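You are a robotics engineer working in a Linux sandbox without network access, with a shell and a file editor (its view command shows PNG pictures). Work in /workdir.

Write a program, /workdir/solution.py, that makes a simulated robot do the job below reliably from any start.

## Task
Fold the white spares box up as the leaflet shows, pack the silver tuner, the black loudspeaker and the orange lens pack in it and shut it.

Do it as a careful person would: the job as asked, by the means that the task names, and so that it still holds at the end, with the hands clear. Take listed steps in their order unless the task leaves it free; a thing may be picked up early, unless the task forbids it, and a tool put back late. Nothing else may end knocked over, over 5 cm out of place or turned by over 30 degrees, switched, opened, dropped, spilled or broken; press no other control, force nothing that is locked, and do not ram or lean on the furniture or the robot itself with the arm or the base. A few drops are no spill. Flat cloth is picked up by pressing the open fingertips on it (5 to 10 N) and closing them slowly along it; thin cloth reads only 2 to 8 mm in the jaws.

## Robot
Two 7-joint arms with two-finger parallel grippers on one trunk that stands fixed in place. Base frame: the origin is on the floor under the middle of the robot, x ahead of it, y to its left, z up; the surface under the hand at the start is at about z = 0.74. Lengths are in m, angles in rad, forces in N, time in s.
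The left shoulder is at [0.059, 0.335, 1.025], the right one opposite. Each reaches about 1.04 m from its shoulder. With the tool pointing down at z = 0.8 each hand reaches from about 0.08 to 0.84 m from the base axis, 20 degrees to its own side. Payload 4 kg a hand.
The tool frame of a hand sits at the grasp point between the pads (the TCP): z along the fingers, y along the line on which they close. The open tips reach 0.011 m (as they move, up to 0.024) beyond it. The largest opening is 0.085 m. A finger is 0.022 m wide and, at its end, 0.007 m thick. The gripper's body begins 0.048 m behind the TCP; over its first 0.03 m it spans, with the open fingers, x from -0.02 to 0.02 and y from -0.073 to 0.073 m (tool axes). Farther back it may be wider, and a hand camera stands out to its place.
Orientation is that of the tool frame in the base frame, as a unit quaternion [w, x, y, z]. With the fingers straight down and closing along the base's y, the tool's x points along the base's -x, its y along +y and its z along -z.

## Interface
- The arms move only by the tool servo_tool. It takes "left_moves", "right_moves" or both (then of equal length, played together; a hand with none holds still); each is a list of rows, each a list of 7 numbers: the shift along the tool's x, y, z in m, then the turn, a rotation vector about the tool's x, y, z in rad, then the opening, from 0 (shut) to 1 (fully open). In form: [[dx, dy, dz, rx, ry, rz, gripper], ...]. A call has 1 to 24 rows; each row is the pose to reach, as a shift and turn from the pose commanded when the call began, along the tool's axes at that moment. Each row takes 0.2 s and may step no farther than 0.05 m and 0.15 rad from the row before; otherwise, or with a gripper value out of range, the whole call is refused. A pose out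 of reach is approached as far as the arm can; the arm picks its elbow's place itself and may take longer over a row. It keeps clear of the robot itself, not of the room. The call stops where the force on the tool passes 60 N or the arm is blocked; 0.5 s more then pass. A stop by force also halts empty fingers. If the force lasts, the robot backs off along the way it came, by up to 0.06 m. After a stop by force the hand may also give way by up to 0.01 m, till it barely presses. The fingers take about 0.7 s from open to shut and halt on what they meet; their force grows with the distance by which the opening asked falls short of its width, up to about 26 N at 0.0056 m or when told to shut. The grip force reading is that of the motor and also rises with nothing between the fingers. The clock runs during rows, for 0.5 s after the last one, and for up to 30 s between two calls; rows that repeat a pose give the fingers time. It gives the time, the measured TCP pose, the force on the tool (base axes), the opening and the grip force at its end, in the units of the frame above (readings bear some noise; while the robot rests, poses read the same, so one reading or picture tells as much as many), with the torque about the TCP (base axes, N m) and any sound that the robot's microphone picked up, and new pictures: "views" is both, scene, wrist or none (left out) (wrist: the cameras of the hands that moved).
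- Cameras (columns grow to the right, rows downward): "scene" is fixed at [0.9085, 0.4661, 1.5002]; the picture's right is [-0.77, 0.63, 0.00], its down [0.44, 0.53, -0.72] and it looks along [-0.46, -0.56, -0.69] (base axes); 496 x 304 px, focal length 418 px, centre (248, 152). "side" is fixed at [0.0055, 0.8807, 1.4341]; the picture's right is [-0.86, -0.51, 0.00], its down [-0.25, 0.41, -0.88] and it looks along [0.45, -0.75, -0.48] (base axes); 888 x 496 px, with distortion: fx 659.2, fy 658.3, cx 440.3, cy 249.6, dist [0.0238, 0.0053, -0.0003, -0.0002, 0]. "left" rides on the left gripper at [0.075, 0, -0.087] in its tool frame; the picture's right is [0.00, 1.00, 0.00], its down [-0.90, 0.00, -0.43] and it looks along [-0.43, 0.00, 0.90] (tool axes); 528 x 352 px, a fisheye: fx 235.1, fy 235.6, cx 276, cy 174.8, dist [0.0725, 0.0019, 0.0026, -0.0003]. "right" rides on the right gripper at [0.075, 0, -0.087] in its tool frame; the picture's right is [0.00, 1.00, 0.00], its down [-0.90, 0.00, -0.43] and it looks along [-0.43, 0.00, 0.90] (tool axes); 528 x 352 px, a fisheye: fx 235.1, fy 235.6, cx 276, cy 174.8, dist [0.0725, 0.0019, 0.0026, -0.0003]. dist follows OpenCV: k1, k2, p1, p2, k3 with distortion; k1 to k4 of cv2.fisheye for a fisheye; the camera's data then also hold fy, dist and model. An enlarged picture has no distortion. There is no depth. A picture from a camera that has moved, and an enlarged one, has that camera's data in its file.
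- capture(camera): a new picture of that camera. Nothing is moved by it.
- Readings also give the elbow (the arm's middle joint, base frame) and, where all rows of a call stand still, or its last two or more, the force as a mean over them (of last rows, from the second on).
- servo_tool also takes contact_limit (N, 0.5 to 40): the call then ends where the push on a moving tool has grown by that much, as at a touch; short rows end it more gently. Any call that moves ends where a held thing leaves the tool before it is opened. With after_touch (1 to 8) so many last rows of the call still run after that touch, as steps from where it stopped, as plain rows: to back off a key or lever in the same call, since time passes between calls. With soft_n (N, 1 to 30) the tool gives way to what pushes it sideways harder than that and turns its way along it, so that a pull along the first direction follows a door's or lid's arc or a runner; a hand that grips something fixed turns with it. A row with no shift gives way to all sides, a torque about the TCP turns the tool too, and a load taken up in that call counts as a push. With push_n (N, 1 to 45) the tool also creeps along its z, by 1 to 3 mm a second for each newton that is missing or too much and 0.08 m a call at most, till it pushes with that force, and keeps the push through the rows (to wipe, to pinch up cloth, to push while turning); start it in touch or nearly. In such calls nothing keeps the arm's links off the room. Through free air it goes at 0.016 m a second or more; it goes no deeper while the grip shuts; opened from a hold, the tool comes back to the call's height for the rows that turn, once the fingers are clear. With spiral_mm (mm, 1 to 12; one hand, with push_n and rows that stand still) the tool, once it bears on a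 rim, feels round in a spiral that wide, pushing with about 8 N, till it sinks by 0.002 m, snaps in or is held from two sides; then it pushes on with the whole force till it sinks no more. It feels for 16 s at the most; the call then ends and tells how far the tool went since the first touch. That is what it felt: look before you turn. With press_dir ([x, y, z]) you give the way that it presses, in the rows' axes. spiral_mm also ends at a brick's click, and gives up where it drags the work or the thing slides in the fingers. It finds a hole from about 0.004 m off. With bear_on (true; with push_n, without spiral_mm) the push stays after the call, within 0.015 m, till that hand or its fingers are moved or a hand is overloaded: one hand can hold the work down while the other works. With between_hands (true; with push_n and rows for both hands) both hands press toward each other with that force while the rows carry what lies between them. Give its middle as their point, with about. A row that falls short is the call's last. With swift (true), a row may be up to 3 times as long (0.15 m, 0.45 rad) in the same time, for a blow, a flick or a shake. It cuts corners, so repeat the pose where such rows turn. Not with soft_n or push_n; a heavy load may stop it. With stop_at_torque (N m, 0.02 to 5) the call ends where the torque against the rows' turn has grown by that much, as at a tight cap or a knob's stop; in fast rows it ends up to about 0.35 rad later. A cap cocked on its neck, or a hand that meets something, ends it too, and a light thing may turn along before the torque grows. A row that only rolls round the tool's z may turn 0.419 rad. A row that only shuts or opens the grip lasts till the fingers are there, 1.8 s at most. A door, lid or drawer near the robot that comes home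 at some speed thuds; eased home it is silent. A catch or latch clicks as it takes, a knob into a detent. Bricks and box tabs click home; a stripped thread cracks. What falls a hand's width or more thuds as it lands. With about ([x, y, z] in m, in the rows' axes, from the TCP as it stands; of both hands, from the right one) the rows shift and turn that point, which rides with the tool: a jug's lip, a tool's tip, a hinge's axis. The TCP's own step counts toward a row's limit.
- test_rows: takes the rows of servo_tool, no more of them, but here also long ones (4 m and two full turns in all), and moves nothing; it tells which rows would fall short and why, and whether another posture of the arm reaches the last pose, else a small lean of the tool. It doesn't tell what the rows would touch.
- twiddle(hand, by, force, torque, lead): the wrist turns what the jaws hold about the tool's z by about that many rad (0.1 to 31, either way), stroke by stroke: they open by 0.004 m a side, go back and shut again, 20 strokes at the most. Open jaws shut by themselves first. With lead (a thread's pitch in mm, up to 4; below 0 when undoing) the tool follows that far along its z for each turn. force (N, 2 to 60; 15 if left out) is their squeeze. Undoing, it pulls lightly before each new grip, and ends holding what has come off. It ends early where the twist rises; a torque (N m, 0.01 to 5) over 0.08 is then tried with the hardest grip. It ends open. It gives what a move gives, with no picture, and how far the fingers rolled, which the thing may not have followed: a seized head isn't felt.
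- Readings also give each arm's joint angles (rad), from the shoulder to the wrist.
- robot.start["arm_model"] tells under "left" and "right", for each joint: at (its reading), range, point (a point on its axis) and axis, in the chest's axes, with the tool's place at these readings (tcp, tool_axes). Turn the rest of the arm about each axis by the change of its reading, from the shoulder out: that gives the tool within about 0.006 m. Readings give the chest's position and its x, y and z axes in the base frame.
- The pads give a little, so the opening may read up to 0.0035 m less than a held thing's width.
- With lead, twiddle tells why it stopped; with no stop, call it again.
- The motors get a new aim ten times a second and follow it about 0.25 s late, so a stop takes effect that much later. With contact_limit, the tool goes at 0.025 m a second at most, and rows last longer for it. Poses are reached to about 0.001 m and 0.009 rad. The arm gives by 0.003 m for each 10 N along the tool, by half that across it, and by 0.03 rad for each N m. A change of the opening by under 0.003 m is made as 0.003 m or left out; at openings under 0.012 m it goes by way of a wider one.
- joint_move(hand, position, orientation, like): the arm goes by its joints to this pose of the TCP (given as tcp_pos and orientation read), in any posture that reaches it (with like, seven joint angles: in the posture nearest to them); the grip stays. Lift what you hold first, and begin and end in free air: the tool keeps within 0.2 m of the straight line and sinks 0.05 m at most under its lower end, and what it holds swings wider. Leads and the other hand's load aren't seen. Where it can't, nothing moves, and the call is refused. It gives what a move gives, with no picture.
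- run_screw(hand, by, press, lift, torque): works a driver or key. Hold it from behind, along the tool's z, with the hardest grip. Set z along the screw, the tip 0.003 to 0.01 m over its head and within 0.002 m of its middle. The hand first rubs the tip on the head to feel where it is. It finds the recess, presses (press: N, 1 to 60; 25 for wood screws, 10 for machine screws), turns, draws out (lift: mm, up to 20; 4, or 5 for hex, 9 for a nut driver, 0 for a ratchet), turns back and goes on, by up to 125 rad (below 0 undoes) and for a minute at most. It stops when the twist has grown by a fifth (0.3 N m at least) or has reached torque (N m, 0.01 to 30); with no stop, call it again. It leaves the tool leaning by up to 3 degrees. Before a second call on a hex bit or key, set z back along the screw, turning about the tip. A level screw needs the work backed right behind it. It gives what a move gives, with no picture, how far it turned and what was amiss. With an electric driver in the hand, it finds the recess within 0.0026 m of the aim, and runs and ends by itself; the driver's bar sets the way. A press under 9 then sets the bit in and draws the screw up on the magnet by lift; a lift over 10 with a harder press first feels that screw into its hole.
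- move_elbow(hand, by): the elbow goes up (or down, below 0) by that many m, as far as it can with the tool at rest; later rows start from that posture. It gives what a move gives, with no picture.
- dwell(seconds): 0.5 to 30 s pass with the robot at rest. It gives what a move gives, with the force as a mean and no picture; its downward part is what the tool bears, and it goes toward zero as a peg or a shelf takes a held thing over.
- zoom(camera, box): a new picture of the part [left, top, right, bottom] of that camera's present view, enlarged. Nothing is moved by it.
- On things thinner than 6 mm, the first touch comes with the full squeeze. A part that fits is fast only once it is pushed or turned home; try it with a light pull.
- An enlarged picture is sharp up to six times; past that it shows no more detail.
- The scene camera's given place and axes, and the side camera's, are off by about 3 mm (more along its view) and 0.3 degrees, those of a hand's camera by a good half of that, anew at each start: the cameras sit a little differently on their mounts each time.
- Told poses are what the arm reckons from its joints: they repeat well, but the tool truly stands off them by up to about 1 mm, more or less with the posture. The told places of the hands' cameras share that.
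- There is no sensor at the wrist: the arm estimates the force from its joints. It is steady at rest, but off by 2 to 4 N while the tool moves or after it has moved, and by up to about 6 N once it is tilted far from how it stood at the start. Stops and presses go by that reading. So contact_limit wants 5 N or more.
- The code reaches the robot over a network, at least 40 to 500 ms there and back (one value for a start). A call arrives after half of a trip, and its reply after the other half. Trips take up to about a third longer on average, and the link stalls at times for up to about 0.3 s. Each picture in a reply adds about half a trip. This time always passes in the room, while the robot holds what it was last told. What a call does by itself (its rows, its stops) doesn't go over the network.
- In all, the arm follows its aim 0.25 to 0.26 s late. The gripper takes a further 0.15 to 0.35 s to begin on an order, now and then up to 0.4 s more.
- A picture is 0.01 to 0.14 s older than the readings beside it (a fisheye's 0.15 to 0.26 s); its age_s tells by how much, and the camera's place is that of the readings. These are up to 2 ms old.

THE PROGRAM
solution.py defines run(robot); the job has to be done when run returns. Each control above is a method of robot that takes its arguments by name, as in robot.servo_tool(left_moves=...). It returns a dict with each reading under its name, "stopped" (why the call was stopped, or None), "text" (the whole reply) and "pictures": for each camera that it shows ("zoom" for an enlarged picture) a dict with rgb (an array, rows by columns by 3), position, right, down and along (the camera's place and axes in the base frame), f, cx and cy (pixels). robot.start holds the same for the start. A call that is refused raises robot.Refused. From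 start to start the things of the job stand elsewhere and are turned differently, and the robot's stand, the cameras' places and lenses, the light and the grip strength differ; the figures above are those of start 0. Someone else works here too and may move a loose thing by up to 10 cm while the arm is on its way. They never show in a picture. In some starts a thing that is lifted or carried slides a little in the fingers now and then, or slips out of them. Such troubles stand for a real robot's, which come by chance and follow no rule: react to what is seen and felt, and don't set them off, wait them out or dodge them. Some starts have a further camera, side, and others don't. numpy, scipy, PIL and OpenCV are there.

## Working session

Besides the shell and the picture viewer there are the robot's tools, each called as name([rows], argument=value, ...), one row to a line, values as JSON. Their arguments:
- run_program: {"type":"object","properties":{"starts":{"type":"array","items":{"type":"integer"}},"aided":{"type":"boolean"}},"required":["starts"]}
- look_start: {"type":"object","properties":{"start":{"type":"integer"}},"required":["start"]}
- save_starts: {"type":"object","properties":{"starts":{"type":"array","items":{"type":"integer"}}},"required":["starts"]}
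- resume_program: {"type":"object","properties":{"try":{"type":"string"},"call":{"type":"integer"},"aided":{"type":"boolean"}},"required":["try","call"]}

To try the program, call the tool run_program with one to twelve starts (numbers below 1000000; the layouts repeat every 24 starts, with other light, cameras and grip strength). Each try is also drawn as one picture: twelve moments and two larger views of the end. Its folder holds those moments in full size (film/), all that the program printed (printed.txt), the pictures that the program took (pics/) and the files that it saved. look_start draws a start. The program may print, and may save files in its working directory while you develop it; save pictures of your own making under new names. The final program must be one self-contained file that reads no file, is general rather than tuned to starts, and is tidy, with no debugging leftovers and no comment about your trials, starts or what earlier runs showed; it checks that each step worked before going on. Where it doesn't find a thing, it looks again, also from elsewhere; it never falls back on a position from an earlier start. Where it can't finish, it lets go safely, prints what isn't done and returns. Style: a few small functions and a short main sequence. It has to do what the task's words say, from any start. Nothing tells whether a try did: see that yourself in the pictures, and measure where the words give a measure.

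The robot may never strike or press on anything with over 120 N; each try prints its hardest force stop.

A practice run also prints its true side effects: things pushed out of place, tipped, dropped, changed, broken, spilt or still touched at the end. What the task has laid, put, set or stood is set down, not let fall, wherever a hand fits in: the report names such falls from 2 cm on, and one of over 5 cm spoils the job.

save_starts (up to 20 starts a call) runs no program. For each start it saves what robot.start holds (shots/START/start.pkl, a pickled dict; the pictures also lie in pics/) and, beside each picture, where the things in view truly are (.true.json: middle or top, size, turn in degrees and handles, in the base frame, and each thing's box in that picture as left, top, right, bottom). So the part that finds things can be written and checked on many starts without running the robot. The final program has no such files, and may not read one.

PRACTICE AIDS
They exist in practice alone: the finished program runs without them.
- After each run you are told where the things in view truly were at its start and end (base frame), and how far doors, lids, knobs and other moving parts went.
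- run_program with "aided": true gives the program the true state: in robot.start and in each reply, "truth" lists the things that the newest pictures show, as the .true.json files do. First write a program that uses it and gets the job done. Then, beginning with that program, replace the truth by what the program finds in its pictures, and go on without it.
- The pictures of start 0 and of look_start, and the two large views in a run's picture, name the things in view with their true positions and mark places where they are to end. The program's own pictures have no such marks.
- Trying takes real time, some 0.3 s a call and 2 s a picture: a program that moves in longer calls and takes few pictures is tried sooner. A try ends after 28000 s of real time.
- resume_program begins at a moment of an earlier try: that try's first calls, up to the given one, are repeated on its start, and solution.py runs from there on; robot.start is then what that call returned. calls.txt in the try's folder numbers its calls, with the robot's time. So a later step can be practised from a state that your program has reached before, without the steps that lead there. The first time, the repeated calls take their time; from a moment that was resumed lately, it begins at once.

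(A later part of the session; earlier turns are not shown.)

run_program(starts=[141,114,130,140,108])

```text
start 141: the program ran to its end; ended at 617 s after 305 calls; force stops 0; side effects: none; picture: runs/144_start141/film.png
truly, at the start (base frame, m): white spares box middle [0.553, -0.109, 0.741], turned -166.0 degrees; silver tuner middle [0.447, 0.189, 0.748], turned 74.0 degrees; white spares box inside top [0.553, -0.11, 0.743], turned -166.0 degrees; black loudspeaker middle [0.66, 0.108, 0.749], turned 67.0 degrees; orange lens pack middle [0.591, 0.275, 0.75], turned -152.0 degrees; white spares box right side middle [0.445, -0.136, 0.741], turned to 0.0 degrees (shut 90.0, open 0.0); white spares box back wall middle [0.579, -0.212, 0.741], turned to -0.0 degrees (shut 90.0, open 0.0); white spares box right back ear middle [0.471, -0.238, 0.741], turned to 0.0 degrees (shut 90.0, open 0.0); white spares box inner wall middle [0.513, 0.048, 0.741], turned to 0.0 degrees (shut 90.0, open 0.0); white spares box front wall middle [0.527, -0.005, 0.741], turned to -0.0 degrees (shut 90.0, open 0.0); white spares box left side middle [0.661, -0.081, 0.741], turned to 0.0 degrees (shut 90.0, open 0.0); white spares box right front ear middle [0.419, -0.032, 0.741], turned to -0.0 degrees (shut 90.0, open 0.0); white spares box left back ear middle [0.686, -0.184, 0.741], turned to 0.0 degrees (shut 90.0, open 0.0); white spares box wall top middle [0.52, 0.022, 0.741], turned to -0.0 degrees (shut 90.0, open 0.0); white spares box lid middle [0.604, -0.309, 0.741], turned to 0.0 degrees (shut 90.0, open 0.0); white spares box right lid wing middle [0.507, -0.337, 0.741], turned to 0.0 degrees (shut 90.0, open 0.0)
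truly, at the end (base frame, m): white spares box middle [0.507, 0.046, 0.741], turned -180.0 degrees; silver tuner middle [0.518, 0.008, 0.751], turned 1.0 degrees; white spares box inside top [0.507, 0.044, 0.743], turned -180.0 degrees; black loudspeaker middle [0.544, 0.066, 0.752], turned 0.0 degrees; orange lens pack middle [0.473, 0.066, 0.753], turned -180.0 degrees; white spares box right back ear middle [0.448, -0.032, 0.766], turned to 89.4 degrees (shut 90.0, open 0.0); white spares box back wall middle [0.507, -0.036, 0.766], turned to 87.6 degrees (shut 90.0, open 0.0); black panel frame middle [0.466, 0.465, 0.744], turned -90.0 degrees; white spares box wall top middle [0.507, 0.125, 0.79], turned to 91.9 degrees (shut 90.0, open 0.0); white spares box front wall middle [0.507, 0.128, 0.766], turned to 89.4 degrees (shut 90.0, open 0.0); white spares box left back ear middle [0.566, -0.032, 0.766], turned to 89.4 degrees (shut 90.0, open 0.0); small diffuser middle [0.646, 0.455, 0.761], turned -90.0 degrees; white spares box lid middle [0.507, 0.039, 0.788], turned to 94.2 degrees (shut 90.0, open 0.0); white spares box inner wall middle [0.507, 0.121, 0.766], turned to 87.2 degrees (shut 90.0, open 0.0); white spares box left front ear middle [0.564, 0.125, 0.766], turned to 89.6 degrees (shut 90.0, open 0.0); white spares box right front ear middle [0.449, 0.124, 0.766], turned to 89.6 degrees (shut 90.0, open 0.0)
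truly, parts that move: white spares box right side turns from 90 (shut) to 0 (open) degrees: 0 at the start, 0 to 160.8 on the way, 89.7 at the end; white spares box back wall turns from 90 (shut) to 0 (open) degrees: -0 at the start, -2.1 to 90.5 on the way, 87.6 at the end; white spares box right back ear turns from 90 (shut) to 0 (open) degrees: 0 at the start, -77.7 to 169.6 on the way, 89.4 at the end; white spares box inner wall turns from 90 (shut) to 0 (open) degrees: 0 at the start, 0 to 108.9 on the way, 87.2 at the end; white spares box front wall turns from 90 (shut) to 0 (open) degrees: -0 at the start, -0.1 to 90.6 on the way, 89.4 at the end; white spares box left side turns from 90 (shut) to 0 (open) degrees: 0 at the start, 0 to 161.2 on the way, 89.7 at the end; white spares box right front ear turns from 90 (shut) to 0 (open) degrees: -0 at the start, -77.7 to 166.4 on the way, 89.6 at the end; white spares box left back ear turns from 90 (shut) to 0 (open) degrees: 0 at the start, -78.9 to 167.9 on the way, 89.4 at the end
The box is folded, packed and shut.

start 114: the program ran to its end; ended at 637 s after 323 calls; force stops 1, the hardest at 60 N; side effects: none; picture: runs/144_start114/film.png
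truly, at the start (base frame, m): white spares box middle [0.563, -0.049, 0.741], turned 168.0 degrees; silver tuner middle [0.52, 0.269, 0.748], turned 164.0 degrees; white spares box inside top [0.563, -0.05, 0.743], turned 168.0 degrees; black loudspeaker middle [0.679, 0.177, 0.749], turned -99.0 degrees; orange lens pack middle [0.458, 0.176, 0.75], turned 43.0 degrees; white spares box right side middle [0.455, -0.025, 0.741], turned to 0.0 degrees (shut 90.0, open 0.0); white spares box right back ear middle [0.433, -0.129, 0.741], turned to 0.0 degrees (shut 90.0, open 0.0); white spares box back wall middle [0.541, -0.153, 0.741], turned to -0.0 degrees (shut 90.0, open 0.0); white spares box right front ear middle [0.477, 0.08, 0.741], turned to -0.0 degrees (shut 90.0, open 0.0); white spares box right lid wing middle [0.42, -0.233, 0.741], turned to 0.0 degrees (shut 90.0, open 0.0); white spares box front wall middle [0.586, 0.055, 0.741], turned to -0.0 degrees (shut 90.0, open 0.0); white spares box lid middle [0.52, -0.251, 0.741], turned to 0.0 degrees (shut 90.0, open 0.0); black panel frame middle [0.516, 0.465, 0.744], turned -90.0 degrees; white spares box wall top middle [0.592, 0.083, 0.741], turned to -0.0 degrees (shut 90.0, open 0.0); white spares box left side middle [0.672, -0.072, 0.741], turned to 0.0 degrees (shut 90.0, open 0.0); white spares box left back ear middle [0.65, -0.175, 0.741], turned to 0.0 degrees (shut 90.0, open 0.0)
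truly, at the end (base frame, m): white spares box middle [0.555, 0.042, 0.741], turned 180.0 degrees; silver tuner middle [0.552, 0.003, 0.751], turned -180.0 degrees; white spares box inside top [0.555, 0.041, 0.743], turned 180.0 degrees; black loudspeaker middle [0.587, 0.062, 0.752], turned 180.0 degrees; orange lens pack middle [0.517, 0.061, 0.753], turned 0.0 degrees; white spares box right back ear middle [0.496, -0.036, 0.766], turned to 89.5 degrees (shut 90.0, open 0.0); black panel frame middle [0.516, 0.465, 0.744], turned -90.0 degrees; white spares box wall top middle [0.556, 0.121, 0.79], turned to 90.6 degrees (shut 90.0, open 0.0); white spares box back wall middle [0.555, -0.04, 0.766], turned to 87.6 degrees (shut 90.0, open 0.0); white spares box front wall middle [0.556, 0.124, 0.766], turned to 89.4 degrees (shut 90.0, open 0.0); white spares box inner wall middle [0.556, 0.117, 0.766], turned to 88.6 degrees (shut 90.0, open 0.0); small diffuser middle [0.696, 0.455, 0.761], turned -90.0 degrees; white spares box left front ear middle [0.613, 0.121, 0.766], turned to 89.6 degrees (shut 90.0, open 0.0); white spares box right front ear middle [0.498, 0.121, 0.766], turned to 89.6 degrees (shut 90.0, open 0.0); white spares box lid flap middle [0.556, 0.113, 0.764], turned to 85.1 degrees (shut 90.0, open 0.0); plate rest middle [0.696, 0.455, 0.75], turned -90.0 degrees
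truly, parts that move: white spares box right side turns from 90 (shut) to 0 (open) degrees: 0 at the start, 0 to 160.7 on the way, 89.6 at the end; white spares box right back ear turns from 90 (shut) to 0 (open) degrees: 0 at the start, -77.3 to 168.7 on the way, 89.5 at the end; white spares box back wall turns from 90 (shut) to 0 (open) degrees: -0 at the start, -2 to 90.5 on the way, 87.6 at the end; white spares box right front ear turns from 90 (shut) to 0 (open) degrees: -0 at the start, -77.3 to 167.3 on the way, 89.6 at the end; white spares box right lid wing turns from 90 (shut) to 0 (open) degrees: 0 at the start, 0 to 169.1 on the way, 99.3 at the end; white spares box front wall turns from 90 (shut) to 0 (open) degrees: -0 at the start, -0 to 90.6 on the way, 89.4 at the end; white spares box lid turns from 90 (shut) to 0 (open) degrees: 0 at the start, -0.9 to 94.6 on the way, 94.6 at the end; white spares box wall top turns from 90 (shut) to 0 (open) degrees: -0 at the start, -0 to 97.7 on the way, 90.6 at the end
raise_sides: stopped in row 2 (left hand): the force on the tool passed its limit at 60 N (the readings are from after the stop); the commanded pose is now the measured one
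The box is folded, packed and shut.

start 130: the program ran to its end; ended at 635 s after 311 calls; force stops 0; side effects: none; picture: runs/144_start130/film.png
truly, at the start (base frame, m): white spares box middle [0.627, -0.091, 0.741], turned -170.0 degrees; silver tuner middle [0.494, 0.158, 0.748], turned 156.0 degrees; white spares box inside top [0.627, -0.093, 0.743], turned -170.0 degrees; black loudspeaker middle [0.457, 0.229, 0.749], turned -164.0 degrees; orange lens pack middle [0.726, 0.12, 0.75], turned 176.0 degrees; white spares box right side middle [0.517, -0.11, 0.741], turned to 0.0 degrees (shut 90.0, open 0.0); black panel frame middle [0.516, 0.465, 0.744], turned -90.0 degrees; white spares box right back ear middle [0.536, -0.215, 0.741], turned to 0.0 degrees (shut 90.0, open 0.0); white spares box right front ear middle [0.499, -0.005, 0.741], turned to -0.0 degrees (shut 90.0, open 0.0); small diffuser middle [0.696, 0.455, 0.761], turned -90.0 degrees; white spares box right lid wing middle [0.564, -0.316, 0.741], turned to 0.0 degrees (shut 90.0, open 0.0); white spares box back wall middle [0.645, -0.196, 0.741], turned to -0.0 degrees (shut 90.0, open 0.0); white spares box inner wall middle [0.599, 0.068, 0.741], turned to 0.0 degrees (shut 90.0, open 0.0); white spares box front wall middle [0.609, 0.013, 0.741], turned to -0.0 degrees (shut 90.0, open 0.0); white spares box wall top middle [0.604, 0.041, 0.741], turned to -0.0 degrees (shut 90.0, open 0.0); white spares box lid middle [0.663, -0.295, 0.741], turned to 0.0 degrees (shut 90.0, open 0.0)
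truly, at the end (base frame, m): white spares box middle [0.552, 0.047, 0.741], turned 180.0 degrees; silver tuner middle [0.546, 0.005, 0.751], turned 180.0 degrees; white spares box inside top [0.552, 0.045, 0.743], turned 180.0 degrees; black loudspeaker middle [0.583, 0.066, 0.752], turned -180.0 degrees; orange lens pack middle [0.513, 0.065, 0.753], turned -180.0 degrees; white spares box right back ear middle [0.492, -0.032, 0.766], turned to 89.4 degrees (shut 90.0, open 0.0); white spares box wall top middle [0.552, 0.125, 0.79], turned to 92.4 degrees (shut 90.0, open 0.0); black panel frame middle [0.516, 0.465, 0.744], turned -90.0 degrees; white spares box front wall middle [0.552, 0.128, 0.766], turned to 89.4 degrees (shut 90.0, open 0.0); white spares box back wall middle [0.552, -0.036, 0.766], turned to 87.6 degrees (shut 90.0, open 0.0); white spares box inner wall middle [0.552, 0.121, 0.766], turned to 86.7 degrees (shut 90.0, open 0.0); white spares box left front ear middle [0.609, 0.125, 0.766], turned to 89.6 degrees (shut 90.0, open 0.0); white spares box lid flap middle [0.552, 0.117, 0.765], turned to 85.3 degrees (shut 90.0, open 0.0); white spares box right front ear middle [0.494, 0.125, 0.766], turned to 89.6 degrees (shut 90.0, open 0.0); small diffuser middle [0.696, 0.455, 0.761], turned -90.0 degrees; white spares box right lid wing middle [0.472, 0.042, 0.769], turned to 98.7 degrees (shut 90.0, open 0.0)
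truly, parts that move: white spares box right side turns from 90 (shut) to 0 (open) degrees: 0 at the start, 0 to 160.3 on the way, 89.6 at the end; white spares box right back ear turns from 90 (shut) to 0 (open) degrees: 0 at the start, -76.1 to 167 on the way, 89.4 at the end; white spares box right front ear turns from 90 (shut) to 0 (open) degrees: -0 at the start, -76.1 to 170.7 on the way, 89.6 at the end; white spares box right lid wing turns from 90 (shut) to 0 (open) degrees: 0 at the start, 0 to 169.1 on the way, 98.7 at the end; white spares box back wall turns from 90 (shut) to 0 (open) degrees: -0 at the start, -2.1 to 90.5 on the way, 87.6 at the end; white spares box inner wall turns from 90 (shut) to 0 (open) degrees: 0 at the start, 0 to 109.7 on the way, 86.7 at the end; white spares box front wall turns from 90 (shut) to 0 (open) degrees: -0 at the start, -0.1 to 90.6 on the way, 89.4 at the end; white spares box wall top turns from 90 (shut) to 0 (open) degrees: -0 at the start, -0 to 97.2 on the way, 92.4 at the end
carry: stopped in row 5 (left hand): the held thing left the tool; the commanded pose is now the measured one
The box is folded, packed and shut.

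start 140: the program ran to its end; ended at 652 s after 330 calls; force stops 0; side effects: none; picture: runs/144_start140/film.png
truly, at the start (base frame, m): white spares box middle [0.559, -0.072, 0.741], turned -149.0 degrees; silver tuner middle [0.473, 0.208, 0.748], turned -174.0 degrees; white spares box inside top [0.56, -0.073, 0.743], turned -149.0 degrees; black loudspeaker middle [0.587, 0.264, 0.749], turned -128.0 degrees; orange lens pack middle [0.696, 0.1, 0.75], turned 27.0 degrees; white spares box right side middle [0.464, -0.13, 0.741], turned to 0.0 degrees (shut 90.0, open 0.0); white spares box right back ear middle [0.52, -0.22, 0.741], turned to 0.0 degrees (shut 90.0, open 0.0); white spares box back wall middle [0.615, -0.163, 0.741], turned to -0.0 degrees (shut 90.0, open 0.0); white spares box right lid wing middle [0.583, -0.304, 0.741], turned to 0.0 degrees (shut 90.0, open 0.0); white spares box right front ear middle [0.408, -0.038, 0.741], turned to -0.0 degrees (shut 90.0, open 0.0); white spares box lid middle [0.667, -0.249, 0.741], turned to 0.0 degrees (shut 90.0, open 0.0); white spares box front wall middle [0.504, 0.019, 0.741], turned to -0.0 degrees (shut 90.0, open 0.0); white spares box inner wall middle [0.475, 0.066, 0.741], turned to 0.0 degrees (shut 90.0, open 0.0); white spares box left side middle [0.654, -0.014, 0.741], turned to 0.0 degrees (shut 90.0, open 0.0); white spares box left back ear middle [0.709, -0.104, 0.741], turned to 0.0 degrees (shut 90.0, open 0.0); white spares box wall top middle [0.489, 0.042, 0.741], turned to -0.0 degrees (shut 90.0, open 0.0)
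truly, at the end (base frame, m): white spares box middle [0.549, 0.042, 0.741], turned -180.0 degrees; silver tuner middle [0.551, 0.0, 0.751], turned -180.0 degrees; white spares box inside top [0.549, 0.04, 0.743], turned -180.0 degrees; black loudspeaker middle [0.584, 0.062, 0.752], turned -180.0 degrees; orange lens pack middle [0.515, 0.06, 0.753], turned 1.0 degrees; white spares box right back ear middle [0.49, -0.036, 0.766], turned to 89.5 degrees (shut 90.0, open 0.0); white spares box wall top middle [0.549, 0.121, 0.791], turned to 90.5 degrees (shut 90.0, open 0.0); black panel frame middle [0.516, 0.465, 0.744], turned -90.0 degrees; white spares box front wall middle [0.549, 0.124, 0.766], turned to 89.4 degrees (shut 90.0, open 0.0); white spares box back wall middle [0.55, -0.041, 0.766], turned to 87.6 degrees (shut 90.0, open 0.0); white spares box inner wall middle [0.549, 0.117, 0.766], turned to 88.6 degrees (shut 90.0, open 0.0); white spares box left front ear middle [0.607, 0.121, 0.766], turned to 89.6 degrees (shut 90.0, open 0.0); white spares box lid flap middle [0.549, 0.112, 0.766], turned to 85.8 degrees (shut 90.0, open 0.0); white spares box right front ear middle [0.492, 0.12, 0.766], turned to 89.6 degrees (shut 90.0, open 0.0); small diffuser middle [0.696, 0.455, 0.761], turned -90.0 degrees; white spares box right lid wing middle [0.47, 0.038, 0.77], turned to 98.8 degrees (shut 90.0, open 0.0)
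truly, parts that move: white spares box right side turns from 90 (shut) to 0 (open) degrees: 0 at the start, 0 to 160.2 on the way, 89.5 at the end; white spares box right back ear turns from 90 (shut) to 0 (open) degrees: 0 at the start, -73.4 to 168.4 on the way, 89.5 at the end; white spares box back wall turns from 90 (shut) to 0 (open) degrees: -0 at the start, -2.1 to 90.5 on the way, 87.6 at the end; white spares box right lid wing turns from 90 (shut) to 0 (open) degrees: 0 at the start, 0 to 169.3 on the way, 98.8 at the end; white spares box right front ear turns from 90 (shut) to 0 (open) degrees: -0 at the start, -73.4 to 164.5 on the way, 89.6 at the end; white spares box lid turns from 90 (shut) to 0 (open) degrees: 0 at the start, -0.9 to 93.9 on the way, 93.9 at the end; white spares box front wall turns from 90 (shut) to 0 (open) degrees: -0 at the start, -0 to 90.8 on the way, 89.4 at the end; white spares box inner wall turns from 90 (shut) to 0 (open) degrees: 0 at the start, 0 to 108.4 on the way, 88.6 at the end
carry: the orange lens pack is no longer where it was
The box is folded, packed and shut.

start 108: the program ran to its end; ended at 644 s after 290 calls; force stops 0; side effects: none; picture: runs/144_start108/film.png
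truly, at the start (base frame, m): white spares box middle [0.489, -0.119, 0.741], turned 174.0 degrees; silver tuner middle [0.489, 0.126, 0.748], turned -63.0 degrees; white spares box inside top [0.489, -0.121, 0.743], turned 174.0 degrees; black loudspeaker middle [0.386, 0.191, 0.749], turned -32.0 degrees; orange lens pack middle [0.58, 0.196, 0.75], turned -175.0 degrees; white spares box left side middle [0.6, -0.131, 0.741], turned to 0.0 degrees (shut 90.0, open 0.0); white spares box back wall middle [0.478, -0.225, 0.741], turned to -0.0 degrees (shut 90.0, open 0.0); white spares box left back ear middle [0.589, -0.236, 0.741], turned to 0.0 degrees (shut 90.0, open 0.0); white spares box front wall middle [0.501, -0.013, 0.741], turned to -0.0 degrees (shut 90.0, open 0.0); white spares box right side middle [0.379, -0.107, 0.741], turned to 0.0 degrees (shut 90.0, open 0.0); white spares box left front ear middle [0.611, -0.024, 0.741], turned to -0.0 degrees (shut 90.0, open 0.0); white spares box right back ear middle [0.368, -0.212, 0.741], turned to 0.0 degrees (shut 90.0, open 0.0); white spares box wall top middle [0.504, 0.015, 0.741], turned to -0.0 degrees (shut 90.0, open 0.0); white spares box lid middle [0.467, -0.325, 0.741], turned to 0.0 degrees (shut 90.0, open 0.0); white spares box left lid wing middle [0.567, -0.339, 0.741], turned to 0.0 degrees (shut 90.0, open 0.0); white spares box inner wall middle [0.507, 0.042, 0.741], turned to 0.0 degrees (shut 90.0, open 0.0)
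truly, at the end (base frame, m): white spares box middle [0.454, -0.008, 0.741], turned -180.0 degrees; silver tuner middle [0.463, -0.049, 0.751], turned 0.0 degrees; white spares box inside top [0.454, -0.009, 0.743], turned -180.0 degrees; black loudspeaker middle [0.487, 0.011, 0.752], turned 0.0 degrees; orange lens pack middle [0.416, 0.012, 0.753], turned -180.0 degrees; white spares box right back ear middle [0.396, -0.086, 0.766], turned to 89.5 degrees (shut 90.0, open 0.0); white spares box back wall middle [0.455, -0.09, 0.766], turned to 87.6 degrees (shut 90.0, open 0.0); white spares box wall top middle [0.454, 0.071, 0.79], turned to 92.5 degrees (shut 90.0, open 0.0); black panel frame middle [0.416, 0.415, 0.744], turned -90.0 degrees; white spares box front wall middle [0.454, 0.074, 0.766], turned to 89.4 degrees (shut 90.0, open 0.0); white spares box left back ear middle [0.514, -0.086, 0.766], turned to 89.5 degrees (shut 90.0, open 0.0); white spares box lid middle [0.454, -0.015, 0.788], turned to 94.2 degrees (shut 90.0, open 0.0); white spares box inner wall middle [0.454, 0.067, 0.766], turned to 86.7 degrees (shut 90.0, open 0.0); white spares box left front ear middle [0.511, 0.071, 0.766], turned to 89.6 degrees (shut 90.0, open 0.0); small diffuser middle [0.596, 0.405, 0.761], turned -90.0 degrees; white spares box lid flap middle [0.454, 0.063, 0.766], turned to 85.6 degrees (shut 90.0, open 0.0)
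truly, parts that move: white spares box left side turns from 90 (shut) to 0 (open) degrees: 0 at the start, 0 to 161.1 on the way, 90.3 at the end; white spares box back wall turns from 90 (shut) to 0 (open) degrees: -0 at the start, -2.2 to 90.5 on the way, 87.6 at the end; white spares box left back ear turns from 90 (shut) to 0 (open) degrees: 0 at the start, -78.9 to 167.1 on the way, 89.5 at the end; white spares box front wall turns from 90 (shut) to 0 (open) degrees: -0 at the start, -0.1 to 90.6 on the way, 89.4 at the end; white spares box right side turns from 90 (shut) to 0 (open) degrees: 0 at the start, 0 to 160.9 on the way, 90.5 at the end; white spares box left front ear turns from 90 (shut) to 0 (open) degrees: -0 at the start, -78.8 to 169.2 on the way, 89.6 at the end; white spares box right back ear turns from 90 (shut) to 0 (open) degrees: 0 at the start, -78.2 to 170.5 on the way, 89.5 at the end; white spares box wall top turns from 90 (shut) to 0 (open) degrees: -0 at the start, -0 to 94.8 on the way, 92.5 at the end
The box is folded, packed and shut.
```

```bash
cd /workdir && cp solution.py solution_144.py
```

```text
(no output)
```

run_program(starts=[145,104,107,109,110,112,143])

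```text
start 145: the program ran to its end; ended at 623 s after 312 calls; force stops 0; side effects: none; picture: runs/145_start145/film.png
truly, at the start (base frame, m): white spares box middle [0.618, -0.093, 0.741], turned 133.0 degrees; silver tuner middle [0.617, 0.163, 0.748], turned 37.0 degrees; white spares box inside top [0.617, -0.094, 0.743], turned 133.0 degrees; black loudspeaker middle [0.713, 0.167, 0.749], turned 62.0 degrees; orange lens pack middle [0.5, 0.091, 0.75], turned -46.0 degrees; white spares box back wall middle [0.54, -0.165, 0.741], turned to -0.0 degrees (shut 90.0, open 0.0); white spares box lid middle [0.466, -0.234, 0.741], turned to 0.0 degrees (shut 90.0, open 0.0); white spares box right back ear middle [0.465, -0.083, 0.741], turned to 0.0 degrees (shut 90.0, open 0.0); white spares box right front ear middle [0.622, 0.062, 0.741], turned to -0.0 degrees (shut 90.0, open 0.0); white spares box right lid wing middle [0.395, -0.162, 0.741], turned to 0.0 degrees (shut 90.0, open 0.0); white spares box left back ear middle [0.616, -0.246, 0.741], turned to 0.0 degrees (shut 90.0, open 0.0); white spares box left lid wing middle [0.533, -0.31, 0.741], turned to 0.0 degrees (shut 90.0, open 0.0); black panel frame middle [0.516, 0.415, 0.744], turned -90.0 degrees; white spares box right side middle [0.543, -0.011, 0.741], turned to 0.0 degrees (shut 90.0, open 0.0); white spares box left side middle [0.694, -0.175, 0.741], turned to -0.0 degrees (shut 90.0, open 0.0); white spares box lid flap middle [0.396, -0.299, 0.741], turned to 0.0 degrees (shut 90.0, open 0.0)
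truly, at the end (base frame, m): white spares box middle [0.555, -0.004, 0.741], turned 180.0 degrees; silver tuner middle [0.564, -0.044, 0.751], turned 0.0 degrees; white spares box inside top [0.555, -0.006, 0.743], turned 180.0 degrees; black loudspeaker middle [0.587, 0.015, 0.752], turned 0.0 degrees; orange lens pack middle [0.519, 0.014, 0.753], turned -1.0 degrees; white spares box right back ear middle [0.496, -0.082, 0.766], turned to 89.4 degrees (shut 90.0, open 0.0); black panel frame middle [0.516, 0.415, 0.744], turned -90.0 degrees; white spares box wall top middle [0.555, 0.075, 0.79], turned to 91.5 degrees (shut 90.0, open 0.0); white spares box front wall middle [0.555, 0.078, 0.766], turned to 89.4 degrees (shut 90.0, open 0.0); white spares box back wall middle [0.555, -0.087, 0.766], turned to 87.6 degrees (shut 90.0, open 0.0); small diffuser middle [0.696, 0.405, 0.761], turned -90.0 degrees; white spares box inner wall middle [0.555, 0.071, 0.766], turned to 87.7 degrees (shut 90.0, open 0.0); white spares box left front ear middle [0.613, 0.074, 0.766], turned to 89.6 degrees (shut 90.0, open 0.0); white spares box lid flap middle [0.555, 0.066, 0.765], turned to 85.5 degrees (shut 90.0, open 0.0); white spares box right front ear middle [0.498, 0.075, 0.766], turned to 89.6 degrees (shut 90.0, open 0.0); plate rest middle [0.696, 0.405, 0.75], turned -90.0 degrees
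truly, parts that move: white spares box back wall turns from 90 (shut) to 0 (open) degrees: -0 at the start, -2.1 to 90.5 on the way, 87.6 at the end; white spares box lid turns from 90 (shut) to 0 (open) degrees: 0 at the start, -1 to 94.2 on the way, 94.2 at the end; white spares box right back ear turns from 90 (shut) to 0 (open) degrees: 0 at the start, -77.8 to 165.1 on the way, 89.4 at the end; white spares box right front ear turns from 90 (shut) to 0 (open) degrees: -0 at the start, -77.8 to 166.4 on the way, 89.6 at the end; white spares box right lid wing turns from 90 (shut) to 0 (open) degrees: 0 at the start, 0 to 167.4 on the way, 97.6 at the end; white spares box left back ear turns from 90 (shut) to 0 (open) degrees: 0 at the start, -78.8 to 171.9 on the way, 89.4 at the end; white spares box left lid wing turns from 90 (shut) to 0 (open) degrees: 0 at the start, 0 to 168.8 on the way, 98.8 at the end; white spares box right side turns from 90 (shut) to 0 (open) degrees: 0 at the start, 0 to 160.7 on the way, 89.5 at the end
carry: nothing is in the jaws
The box is folded, packed and shut.

start 104: the program ran to its end; ended at 588 s after 288 calls; force stops 0; side effects: none; picture: runs/145_start104/film.png
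truly, at the start (base frame, m): white spares box middle [0.497, -0.181, 0.741], turned -153.0 degrees; silver tuner middle [0.499, 0.118, 0.748], turned 96.0 degrees; white spares box inside top [0.498, -0.182, 0.743], turned -153.0 degrees; black loudspeaker middle [0.404, 0.142, 0.749], turned -113.0 degrees; orange lens pack middle [0.692, 0.032, 0.75], turned 92.0 degrees; white spares box right back ear middle [0.447, -0.325, 0.741], turned to 0.0 degrees (shut 90.0, open 0.0); white spares box back wall middle [0.546, -0.275, 0.741], turned to -0.0 degrees (shut 90.0, open 0.0); white spares box right side middle [0.398, -0.231, 0.741], turned to 0.0 degrees (shut 90.0, open 0.0); white spares box right lid wing middle [0.503, -0.414, 0.741], turned to 0.0 degrees (shut 90.0, open 0.0); white spares box lid middle [0.592, -0.365, 0.741], turned to 0.0 degrees (shut 90.0, open 0.0); black panel frame middle [0.466, 0.365, 0.744], turned -90.0 degrees; white spares box left back ear middle [0.644, -0.224, 0.741], turned to 0.0 degrees (shut 90.0, open 0.0); white spares box right front ear middle [0.35, -0.136, 0.741], turned to -0.0 degrees (shut 90.0, open 0.0); white spares box front wall middle [0.449, -0.086, 0.741], turned to -0.0 degrees (shut 90.0, open 0.0); white spares box left side middle [0.596, -0.13, 0.741], turned to 0.0 degrees (shut 90.0, open 0.0); small diffuser middle [0.646, 0.355, 0.761], turned -90.0 degrees
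truly, at the end (base frame, m): white spares box middle [0.5, -0.047, 0.741], turned 179.0 degrees; silver tuner middle [0.495, -0.088, 0.751], turned 179.0 degrees; white spares box inside top [0.5, -0.049, 0.743], turned 179.0 degrees; black loudspeaker middle [0.531, -0.029, 0.752], turned 179.0 degrees; orange lens pack middle [0.46, -0.027, 0.753], turned 179.0 degrees; white spares box right back ear middle [0.44, -0.125, 0.766], turned to 89.4 degrees (shut 90.0, open 0.0); white spares box back wall middle [0.499, -0.13, 0.766], turned to 87.6 degrees (shut 90.0, open 0.0); black panel frame middle [0.466, 0.365, 0.744], turned -90.0 degrees; white spares box wall top middle [0.501, 0.032, 0.79], turned to 93.2 degrees (shut 90.0, open 0.0); white spares box front wall middle [0.502, 0.035, 0.766], turned to 89.4 degrees (shut 90.0, open 0.0); white spares box left back ear middle [0.558, -0.126, 0.766], turned to 89.4 degrees (shut 90.0, open 0.0); small diffuser middle [0.646, 0.355, 0.761], turned -90.0 degrees; white spares box inner wall middle [0.501, 0.028, 0.766], turned to 86.0 degrees (shut 90.0, open 0.0); white spares box lid middle [0.5, -0.054, 0.788], turned to 94.1 degrees (shut 90.0, open 0.0); white spares box left front ear middle [0.559, 0.031, 0.766], turned to 89.6 degrees (shut 90.0, open 0.0); white spares box lid flap middle [0.501, 0.023, 0.766], turned to 85.6 degrees (shut 90.0, open 0.0)
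truly, parts that move: white spares box right back ear turns from 90 (shut) to 0 (open) degrees: 0 at the start, -78.3 to 168.1 on the way, 89.4 at the end; white spares box back wall turns from 90 (shut) to 0 (open) degrees: -0 at the start, -2.2 to 90.5 on the way, 87.6 at the end; white spares box right side turns from 90 (shut) to 0 (open) degrees: 0 at the start, 0 to 161 on the way, 89.7 at the end; white spares box right lid wing turns from 90 (shut) to 0 (open) degrees: 0 at the start, 0 to 166.3 on the way, 96.5 at the end; white spares box lid turns from 90 (shut) to 0 (open) degrees: 0 at the start, -1.2 to 94.1 on the way, 94.1 at the end; white spares box left back ear turns from 90 (shut) to 0 (open) degrees: 0 at the start, -78.9 to 168.5 on the way, 89.4 at the end; white spares box right front ear turns from 90 (shut) to 0 (open) degrees: -0 at the start, -78.4 to 168.7 on the way, 89.6 at the end; white spares box front wall turns from 90 (shut) to 0 (open) degrees: -0 at the start, -0.1 to 90.6 on the way, 89.4 at the end
carry: the black loudspeaker is no longer where it was
The box is folded, packed and shut.

start 107: the program ran to its end; ended at 652 s after 298 calls; force stops 0; side effects: none; picture: runs/145_start107/film.png
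truly, at the start (base frame, m): white spares box middle [0.597, -0.199, 0.741], turned 153.0 degrees; silver tuner middle [0.461, 0.089, 0.748], turned 172.0 degrees; white spares box inside top [0.596, -0.201, 0.743], turned 153.0 degrees; black loudspeaker middle [0.533, 0.168, 0.749], turned -44.0 degrees; orange lens pack middle [0.799, 0.075, 0.75], turned 159.0 degrees; white spares box right back ear middle [0.449, -0.242, 0.741], turned to 0.0 degrees (shut 90.0, open 0.0); white spares box right side middle [0.498, -0.148, 0.741], turned to 0.0 degrees (shut 90.0, open 0.0); white spares box back wall middle [0.548, -0.294, 0.741], turned to -0.0 degrees (shut 90.0, open 0.0); white spares box right lid wing middle [0.41, -0.34, 0.741], turned to 0.0 degrees (shut 90.0, open 0.0); black panel frame middle [0.516, 0.365, 0.744], turned -90.0 degrees; white spares box lid middle [0.501, -0.383, 0.741], turned to 0.0 degrees (shut 90.0, open 0.0); white spares box right front ear middle [0.547, -0.053, 0.741], turned to -0.0 degrees (shut 90.0, open 0.0); white spares box left back ear middle [0.647, -0.344, 0.741], turned to 0.0 degrees (shut 90.0, open 0.0); white spares box front wall middle [0.645, -0.105, 0.741], turned to -0.0 degrees (shut 90.0, open 0.0); small diffuser middle [0.696, 0.355, 0.761], turned -90.0 degrees; white spares box left side middle [0.695, -0.25, 0.741], turned to 0.0 degrees (shut 90.0, open 0.0)
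truly, at the end (base frame, m): white spares box middle [0.563, -0.061, 0.741], turned -180.0 degrees; silver tuner middle [0.563, -0.102, 0.751], turned -180.0 degrees; white spares box inside top [0.563, -0.063, 0.743], turned -180.0 degrees; black loudspeaker middle [0.595, -0.043, 0.752], turned 0.0 degrees; orange lens pack middle [0.526, -0.044, 0.753], turned -180.0 degrees; white spares box right back ear middle [0.504, -0.14, 0.766], turned to 89.5 degrees (shut 90.0, open 0.0); white spares box wall top middle [0.563, 0.017, 0.79], turned to 93.6 degrees (shut 90.0, open 0.0); black panel frame middle [0.516, 0.365, 0.744], turned -90.0 degrees; white spares box back wall middle [0.563, -0.144, 0.766], turned to 87.6 degrees (shut 90.0, open 0.0); white spares box front wall middle [0.563, 0.021, 0.766], turned to 89.4 degrees (shut 90.0, open 0.0); white spares box inner wall middle [0.563, 0.014, 0.766], turned to 85.6 degrees (shut 90.0, open 0.0); small diffuser middle [0.696, 0.355, 0.761], turned -90.0 degrees; white spares box right front ear middle [0.506, 0.017, 0.766], turned to 89.6 degrees (shut 90.0, open 0.0); white spares box left front ear middle [0.62, 0.017, 0.766], turned to 89.6 degrees (shut 90.0, open 0.0); white spares box lid flap middle [0.563, 0.009, 0.764], turned to 85.1 degrees (shut 90.0, open 0.0); white spares box right lid wing middle [0.484, -0.066, 0.769], turned to 98.4 degrees (shut 90.0, open 0.0)
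truly, parts that move: white spares box right back ear turns from 90 (shut) to 0 (open) degrees: 0 at the start, -77.9 to 166.3 on the way, 89.5 at the end; white spares box right side turns from 90 (shut) to 0 (open) degrees: 0 at the start, 0 to 160.8 on the way, 90.2 at the end; white spares box back wall turns from 90 (shut) to 0 (open) degrees: -0 at the start, -2.1 to 90.5 on the way, 87.6 at the end; white spares box right lid wing turns from 90 (shut) to 0 (open) degrees: 0 at the start, 0 to 168.1 on the way, 98.4 at the end; white spares box lid turns from 90 (shut) to 0 (open) degrees: 0 at the start, -0.9 to 94.6 on the way, 94.6 at the end; white spares box right front ear turns from 90 (shut) to 0 (open) degrees: -0 at the start, -78 to 169.7 on the way, 89.6 at the end; white spares box left back ear turns from 90 (shut) to 0 (open) degrees: 0 at the start, -78.8 to 171.3 on the way, 89.4 at the end; white spares box front wall turns from 90 (shut) to 0 (open) degrees: -0 at the start, -0.1 to 90.6 on the way, 89.4 at the end
The box is folded, packed and shut.

start 109: the program ran to its end; ended at 614 s after 324 calls; force stops 1, the hardest at 60 N; side effects: none; picture: runs/145_start109/film.png
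truly, at the start (base frame, m): white spares box middle [0.569, -0.141, 0.741], turned 162.0 degrees; silver tuner middle [0.455, 0.192, 0.748], turned 178.0 degrees; white spares box inside top [0.568, -0.143, 0.743], turned 162.0 degrees; black loudspeaker middle [0.587, 0.14, 0.749], turned -103.0 degrees; orange lens pack middle [0.704, 0.177, 0.75], turned -61.0 degrees; white spares box back wall middle [0.537, -0.242, 0.741], turned to -0.0 degrees (shut 90.0, open 0.0); white spares box right side middle [0.463, -0.107, 0.741], turned to 0.0 degrees (shut 90.0, open 0.0); white spares box right back ear middle [0.431, -0.208, 0.741], turned to 0.0 degrees (shut 90.0, open 0.0); white spares box front wall middle [0.601, -0.04, 0.741], turned to -0.0 degrees (shut 90.0, open 0.0); white spares box left side middle [0.675, -0.175, 0.741], turned to 0.0 degrees (shut 90.0, open 0.0); white spares box right front ear middle [0.496, -0.005, 0.741], turned to -0.0 degrees (shut 90.0, open 0.0); white spares box left back ear middle [0.642, -0.275, 0.741], turned to 0.0 degrees (shut 90.0, open 0.0); white spares box lid middle [0.506, -0.339, 0.741], turned to 0.0 degrees (shut 90.0, open 0.0); white spares box wall top middle [0.609, -0.013, 0.741], turned to -0.0 degrees (shut 90.0, open 0.0); white spares box right lid wing middle [0.409, -0.311, 0.741], turned to 0.0 degrees (shut 90.0, open 0.0); white spares box inner wall middle [0.618, 0.013, 0.741], turned to 0.0 degrees (shut 90.0, open 0.0)
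truly, at the end (base frame, m): white spares box middle [0.504, -0.013, 0.741], turned -180.0 degrees; silver tuner middle [0.503, -0.054, 0.751], turned -180.0 degrees; white spares box inside top [0.504, -0.015, 0.743], turned -180.0 degrees; black loudspeaker middle [0.536, 0.007, 0.752], turned -180.0 degrees; orange lens pack middle [0.468, 0.006, 0.753], turned 0.0 degrees; white spares box right back ear middle [0.445, -0.092, 0.766], turned to 89.4 degrees (shut 90.0, open 0.0); white spares box back wall middle [0.504, -0.096, 0.766], turned to 87.6 degrees (shut 90.0, open 0.0); white spares box wall top middle [0.504, 0.065, 0.79], turned to 91.6 degrees (shut 90.0, open 0.0); black panel frame middle [0.466, 0.415, 0.744], turned -90.0 degrees; white spares box front wall middle [0.504, 0.068, 0.766], turned to 89.4 degrees (shut 90.0, open 0.0); white spares box left back ear middle [0.563, -0.092, 0.766], turned to 89.4 degrees (shut 90.0, open 0.0); white spares box inner wall middle [0.504, 0.061, 0.766], turned to 87.6 degrees (shut 90.0, open 0.0); white spares box lid middle [0.504, -0.02, 0.788], turned to 94.0 degrees (shut 90.0, open 0.0); white spares box left front ear middle [0.561, 0.065, 0.766], turned to 89.6 degrees (shut 90.0, open 0.0); white spares box lid flap middle [0.504, 0.057, 0.766], turned to 85.7 degrees (shut 90.0, open 0.0); white spares box right front ear middle [0.446, 0.065, 0.766], turned to 89.6 degrees (shut 90.0, open 0.0)
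truly, parts that move: white spares box back wall turns from 90 (shut) to 0 (open) degrees: -0 at the start, -2.1 to 90.5 on the way, 87.6 at the end; white spares box right side turns from 90 (shut) to 0 (open) degrees: 0 at the start, 0 to 160.1 on the way, 89.5 at the end; white spares box right back ear turns from 90 (shut) to 0 (open) degrees: 0 at the start, -76.1 to 168.3 on the way, 89.4 at the end; white spares box front wall turns from 90 (shut) to 0 (open) degrees: -0 at the start, -0.1 to 90.6 on the way, 89.4 at the end; white spares box left side turns from 90 (shut) to 0 (open) degrees: 0 at the start, 0 to 161 on the way, 89.5 at the end; white spares box right front ear turns from 90 (shut) to 0 (open) degrees: -0 at the start, -76.2 to 167.9 on the way, 89.6 at the end; white spares box left back ear turns from 90 (shut) to 0 (open) degrees: 0 at the start, -78.4 to 168.1 on the way, 89.4 at the end; white spares box lid turns from 90 (shut) to 0 (open) degrees: 0 at the start, -1 to 94 on the way, 94 at the end
raise_sides: stopped in row 4 (left hand): the force on the tool passed its limit at 60 N (the readings are from after the stop); the commanded pose is now the measured one
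carry: nothing is in the jaws
The box is folded, packed and shut.

start 110: the program ran to its end; ended at 653 s after 300 calls; force stops 0; side effects: none; picture: runs/145_start110/film.png
truly, at the start (base frame, m): white spares box middle [0.6, -0.157, 0.741], turned -178.0 degrees; silver tuner middle [0.685, 0.132, 0.748], turned -36.0 degrees; white spares box inside top [0.6, -0.159, 0.743], turned -178.0 degrees; black loudspeaker middle [0.603, 0.225, 0.749], turned 48.0 degrees; orange lens pack middle [0.852, 0.101, 0.75], turned 76.0 degrees; white spares box right side middle [0.489, -0.16, 0.741], turned to 0.0 degrees (shut 90.0, open 0.0); white spares box right back ear middle [0.492, -0.266, 0.741], turned to 0.0 degrees (shut 90.0, open 0.0); white spares box right front ear middle [0.486, -0.053, 0.741], turned to -0.0 degrees (shut 90.0, open 0.0); white spares box back wall middle [0.603, -0.263, 0.741], turned to -0.0 degrees (shut 90.0, open 0.0); white spares box front wall middle [0.597, -0.051, 0.741], turned to -0.0 degrees (shut 90.0, open 0.0); white spares box wall top middle [0.596, -0.023, 0.741], turned to -0.0 degrees (shut 90.0, open 0.0); white spares box inner wall middle [0.595, 0.004, 0.741], turned to 0.0 degrees (shut 90.0, open 0.0); white spares box left side middle [0.711, -0.154, 0.741], turned to 0.0 degrees (shut 90.0, open 0.0); white spares box right lid wing middle [0.505, -0.37, 0.741], turned to 0.0 degrees (shut 90.0, open 0.0); white spares box lid middle [0.606, -0.364, 0.741], turned to 0.0 degrees (shut 90.0, open 0.0); white spares box left back ear middle [0.714, -0.26, 0.741], turned to 0.0 degrees (shut 90.0, open 0.0)
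truly, at the end (base frame, m): white spares box middle [0.547, -0.008, 0.741], turned -179.0 degrees; silver tuner middle [0.553, -0.048, 0.751], turned 1.0 degrees; white spares box inside top [0.547, -0.01, 0.743], turned -179.0 degrees; black loudspeaker middle [0.579, 0.013, 0.752], turned 1.0 degrees; orange lens pack middle [0.509, 0.01, 0.753], turned -1.0 degrees; white spares box right back ear middle [0.488, -0.087, 0.766], turned to 89.4 degrees (shut 90.0, open 0.0); white spares box wall top middle [0.546, 0.071, 0.79], turned to 91.9 degrees (shut 90.0, open 0.0); black panel frame middle [0.566, 0.415, 0.744], turned -90.0 degrees; white spares box front wall middle [0.546, 0.074, 0.766], turned to 89.4 degrees (shut 90.0, open 0.0); white spares box back wall middle [0.548, -0.091, 0.766], turned to 87.6 degrees (shut 90.0, open 0.0); white spares box inner wall middle [0.546, 0.067, 0.766], turned to 87.3 degrees (shut 90.0, open 0.0); white spares box left front ear middle [0.603, 0.071, 0.766], turned to 89.6 degrees (shut 90.0, open 0.0); white spares box lid flap middle [0.546, 0.062, 0.765], turned to 85.2 degrees (shut 90.0, open 0.0); white spares box right front ear middle [0.489, 0.07, 0.766], turned to 89.6 degrees (shut 90.0, open 0.0); white spares box right lid wing middle [0.468, -0.013, 0.769], turned to 99.2 degrees (shut 90.0, open 0.0); white spares box lid middle [0.547, -0.015, 0.788], turned to 94.5 degrees (shut 90.0, open 0.0)
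truly, parts that move: white spares box right side turns from 90 (shut) to 0 (open) degrees: 0 at the start, -0.1 to 160.5 on the way, 90 at the end; white spares box right back ear turns from 90 (shut) to 0 (open) degrees: 0 at the start, -77.6 to 169.8 on the way, 89.4 at the end; white spares box right front ear turns from 90 (shut) to 0 (open) degrees: -0 at the start, -77.6 to 169 on the way, 89.6 at the end; white spares box back wall turns from 90 (shut) to 0 (open) degrees: -0 at the start, -1.8 to 90.5 on the way, 87.6 at the end; white spares box front wall turns from 90 (shut) to 0 (open) degrees: -0 at the start, -0.1 to 90.6 on the way, 89.4 at the end; white spares box wall top turns from 90 (shut) to 0 (open) degrees: -0 at the start, -0 to 97.6 on the way, 91.9 at the end; white spares box inner wall turns from 90 (shut) to 0 (open) degrees: 0 at the start, 0 to 109.5 on the way, 87.3 at the end; white spares box left side turns from 90 (shut) to 0 (open) degrees: 0 at the start, 0 to 161.1 on the way, 89.6 at the end
The box is folded, packed and shut.

start 112: the program ran to its end; ended at 749 s after 312 calls; force stops 0; side effects: none; picture: runs/145_start112/film.png
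truly, at the start (base frame, m): white spares box middle [0.59, -0.095, 0.741], turned 156.0 degrees; silver tuner middle [0.728, 0.106, 0.748], turned -11.0 degrees; white spares box inside top [0.589, -0.096, 0.743], turned 156.0 degrees; black loudspeaker middle [0.589, 0.147, 0.749], turned 180.0 degrees; orange lens pack middle [0.866, 0.017, 0.75], turned -45.0 degrees; white spares box back wall middle [0.547, -0.192, 0.741], turned to -0.0 degrees (shut 90.0, open 0.0); white spares box right back ear middle [0.446, -0.146, 0.741], turned to 0.0 degrees (shut 90.0, open 0.0); black panel frame middle [0.566, 0.315, 0.744], turned -90.0 degrees; white spares box lid middle [0.506, -0.284, 0.741], turned to -0.0 degrees (shut 90.0, open 0.0); white spares box right lid wing middle [0.412, -0.246, 0.741], turned to 0.0 degrees (shut 90.0, open 0.0); white spares box right front ear middle [0.532, 0.048, 0.741], turned to -0.0 degrees (shut 90.0, open 0.0); white spares box right side middle [0.488, -0.05, 0.741], turned to 0.0 degrees (shut 90.0, open 0.0); white spares box left back ear middle [0.648, -0.237, 0.741], turned to 0.0 degrees (shut 90.0, open 0.0); white spares box left lid wing middle [0.597, -0.328, 0.741], turned to 0.0 degrees (shut 90.0, open 0.0); white spares box left side middle [0.692, -0.14, 0.741], turned to 0.0 degrees (shut 90.0, open 0.0); white spares box inner wall middle [0.656, 0.053, 0.741], turned to -0.0 degrees (shut 90.0, open 0.0)
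truly, at the end (base frame, m): white spares box middle [0.539, -0.01, 0.741], turned -180.0 degrees; silver tuner middle [0.549, -0.051, 0.751], turned 0.0 degrees; white spares box inside top [0.539, -0.012, 0.743], turned -180.0 degrees; black loudspeaker middle [0.574, 0.008, 0.752], turned -179.0 degrees; orange lens pack middle [0.505, 0.007, 0.753], turned 0.0 degrees; black panel frame middle [0.566, 0.315, 0.744], turned -90.0 degrees; white spares box right back ear middle [0.482, -0.089, 0.765], turned to 89.5 degrees (shut 90.0, open 0.0); white spares box wall top middle [0.539, 0.068, 0.79], turned to 92.9 degrees (shut 90.0, open 0.0); white spares box back wall middle [0.54, -0.093, 0.766], turned to 87.6 degrees (shut 90.0, open 0.0); white spares box front wall middle [0.539, 0.072, 0.766], turned to 89.4 degrees (shut 90.0, open 0.0); white spares box inner wall middle [0.539, 0.065, 0.766], turned to 86.3 degrees (shut 90.0, open 0.0); white spares box left front ear middle [0.596, 0.069, 0.766], turned to 89.6 degrees (shut 90.0, open 0.0); white spares box lid flap middle [0.539, 0.06, 0.764], turned to 84.9 degrees (shut 90.0, open 0.0); white spares box right front ear middle [0.482, 0.068, 0.765], turned to 89.6 degrees (shut 90.0, open 0.0); small diffuser middle [0.746, 0.305, 0.761], turned -90.0 degrees; white spares box right lid wing middle [0.461, -0.015, 0.769], turned to 99.8 degrees (shut 90.0, open 0.0)
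truly, parts that move: white spares box back wall turns from 90 (shut) to 0 (open) degrees: -0 at the start, -2.1 to 90.5 on the way, 87.6 at the end; white spares box right back ear turns from 90 (shut) to 0 (open) degrees: 0 at the start, -78.6 to 164.4 on the way, 89.5 at the end; white spares box lid turns from 90 (shut) to 0 (open) degrees: -0 at the start, -0.9 to 94.8 on the way, 94.8 at the end; white spares box right lid wing turns from 90 (shut) to 0 (open) degrees: 0 at the start, -0.2 to 170 on the way, 99.8 at the end; white spares box right front ear turns from 90 (shut) to 0 (open) degrees: -0 at the start, -78.6 to 167.7 on the way, 89.6 at the end; white spares box right side turns from 90 (shut) to 0 (open) degrees: 0 at the start, -0.1 to 161 on the way, 91.3 at the end; white spares box left back ear turns from 90 (shut) to 0 (open) degrees: 0 at the start, -78.8 to 172 on the way, 89.4 at the end; white spares box left lid wing turns from 90 (shut) to 0 (open) degrees: 0 at the start, 0 to 170 on the way, 99.8 at the end
The box is folded, packed and shut.

start 143: the program ran to its end; ended at 603 s after 314 calls; force stops 0; side effects: none; picture: runs/145_start143/film.png
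truly, at the start (base frame, m): white spares box middle [0.684, -0.292, 0.741], turned 171.0 degrees; silver tuner middle [0.556, 0.004, 0.748], turned 174.0 degrees; white spares box inside top [0.684, -0.293, 0.743], turned 171.0 degrees; black loudspeaker middle [0.761, 0.003, 0.749], turned -141.0 degrees; orange lens pack middle [0.535, 0.084, 0.75], turned 167.0 degrees; white spares box right side middle [0.574, -0.275, 0.741], turned to 0.0 degrees (shut 90.0, open 0.0); white spares box right back ear middle [0.559, -0.38, 0.741], turned to 0.0 degrees (shut 90.0, open 0.0); white spares box right front ear middle [0.59, -0.169, 0.741], turned to -0.0 degrees (shut 90.0, open 0.0); white spares box back wall middle [0.668, -0.397, 0.741], turned to -0.0 degrees (shut 90.0, open 0.0); white spares box front wall middle [0.7, -0.187, 0.741], turned to -0.0 degrees (shut 90.0, open 0.0); white spares box right lid wing middle [0.553, -0.485, 0.741], turned to 0.0 degrees (shut 90.0, open 0.0); white spares box wall top middle [0.704, -0.159, 0.741], turned to -0.0 degrees (shut 90.0, open 0.0); black panel frame middle [0.566, 0.265, 0.744], turned -90.0 degrees; white spares box lid middle [0.654, -0.497, 0.741], turned to 0.0 degrees (shut 90.0, open 0.0); white spares box inner wall middle [0.708, -0.132, 0.741], turned to 0.0 degrees (shut 90.0, open 0.0); white spares box left side middle [0.794, -0.308, 0.741], turned to 0.0 degrees (shut 90.0, open 0.0)
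truly, at the end (base frame, m): white spares box middle [0.546, -0.074, 0.741], turned 180.0 degrees; silver tuner middle [0.545, -0.116, 0.751], turned -180.0 degrees; white spares box inside top [0.546, -0.076, 0.743], turned 180.0 degrees; black loudspeaker middle [0.576, -0.057, 0.752], turned 180.0 degrees; orange lens pack middle [0.507, -0.057, 0.753], turned -180.0 degrees; black panel frame middle [0.566, 0.265, 0.744], turned -90.0 degrees; white spares box right back ear middle [0.486, -0.152, 0.766], turned to 89.4 degrees (shut 90.0, open 0.0); white spares box wall top middle [0.546, 0.005, 0.79], turned to 92.0 degrees (shut 90.0, open 0.0); white spares box back wall middle [0.546, -0.157, 0.766], turned to 87.6 degrees (shut 90.0, open 0.0); white spares box front wall middle [0.546, 0.008, 0.766], turned to 89.4 degrees (shut 90.0, open 0.0); white spares box inner wall middle [0.546, 0.001, 0.766], turned to 87.2 degrees (shut 90.0, open 0.0); white spares box left front ear middle [0.603, 0.004, 0.766], turned to 89.6 degrees (shut 90.0, open 0.0); white spares box lid flap middle [0.546, -0.004, 0.765], turned to 85.5 degrees (shut 90.0, open 0.0); white spares box right front ear middle [0.489, 0.005, 0.766], turned to 89.6 degrees (shut 90.0, open 0.0); small diffuser middle [0.746, 0.255, 0.761], turned -90.0 degrees; white spares box right lid wing middle [0.466, -0.078, 0.769], turned to 97.9 degrees (shut 90.0, open 0.0)
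truly, parts that move: white spares box right side turns from 90 (shut) to 0 (open) degrees: 0 at the start, -0.1 to 160.7 on the way, 89.5 at the end; white spares box right back ear turns from 90 (shut) to 0 (open) degrees: 0 at the start, -77.6 to 166 on the way, 89.4 at the end; white spares box right front ear turns from 90 (shut) to 0 (open) degrees: -0 at the start, -77.6 to 167.7 on the way, 89.6 at the end; white spares box back wall turns from 90 (shut) to 0 (open) degrees: -0 at the start, -2.2 to 90.5 on the way, 87.6 at the end; white spares box front wall turns from 90 (shut) to 0 (open) degrees: -0 at the start, -0.1 to 90.6 on the way, 89.4 at the end; white spares box right lid wing turns from 90 (shut) to 0 (open) degrees: 0 at the start, -0.1 to 168 on the way, 97.9 at the end; white spares box wall top turns from 90 (shut) to 0 (open) degrees: -0 at the start, -0 to 95.5 on the way, 92 at the end; white spares box lid turns from 90 (shut) to 0 (open) degrees: 0 at the start, -1 to 94.3 on the way, 94.3 at the end
The box is folded, packed and shut.
```

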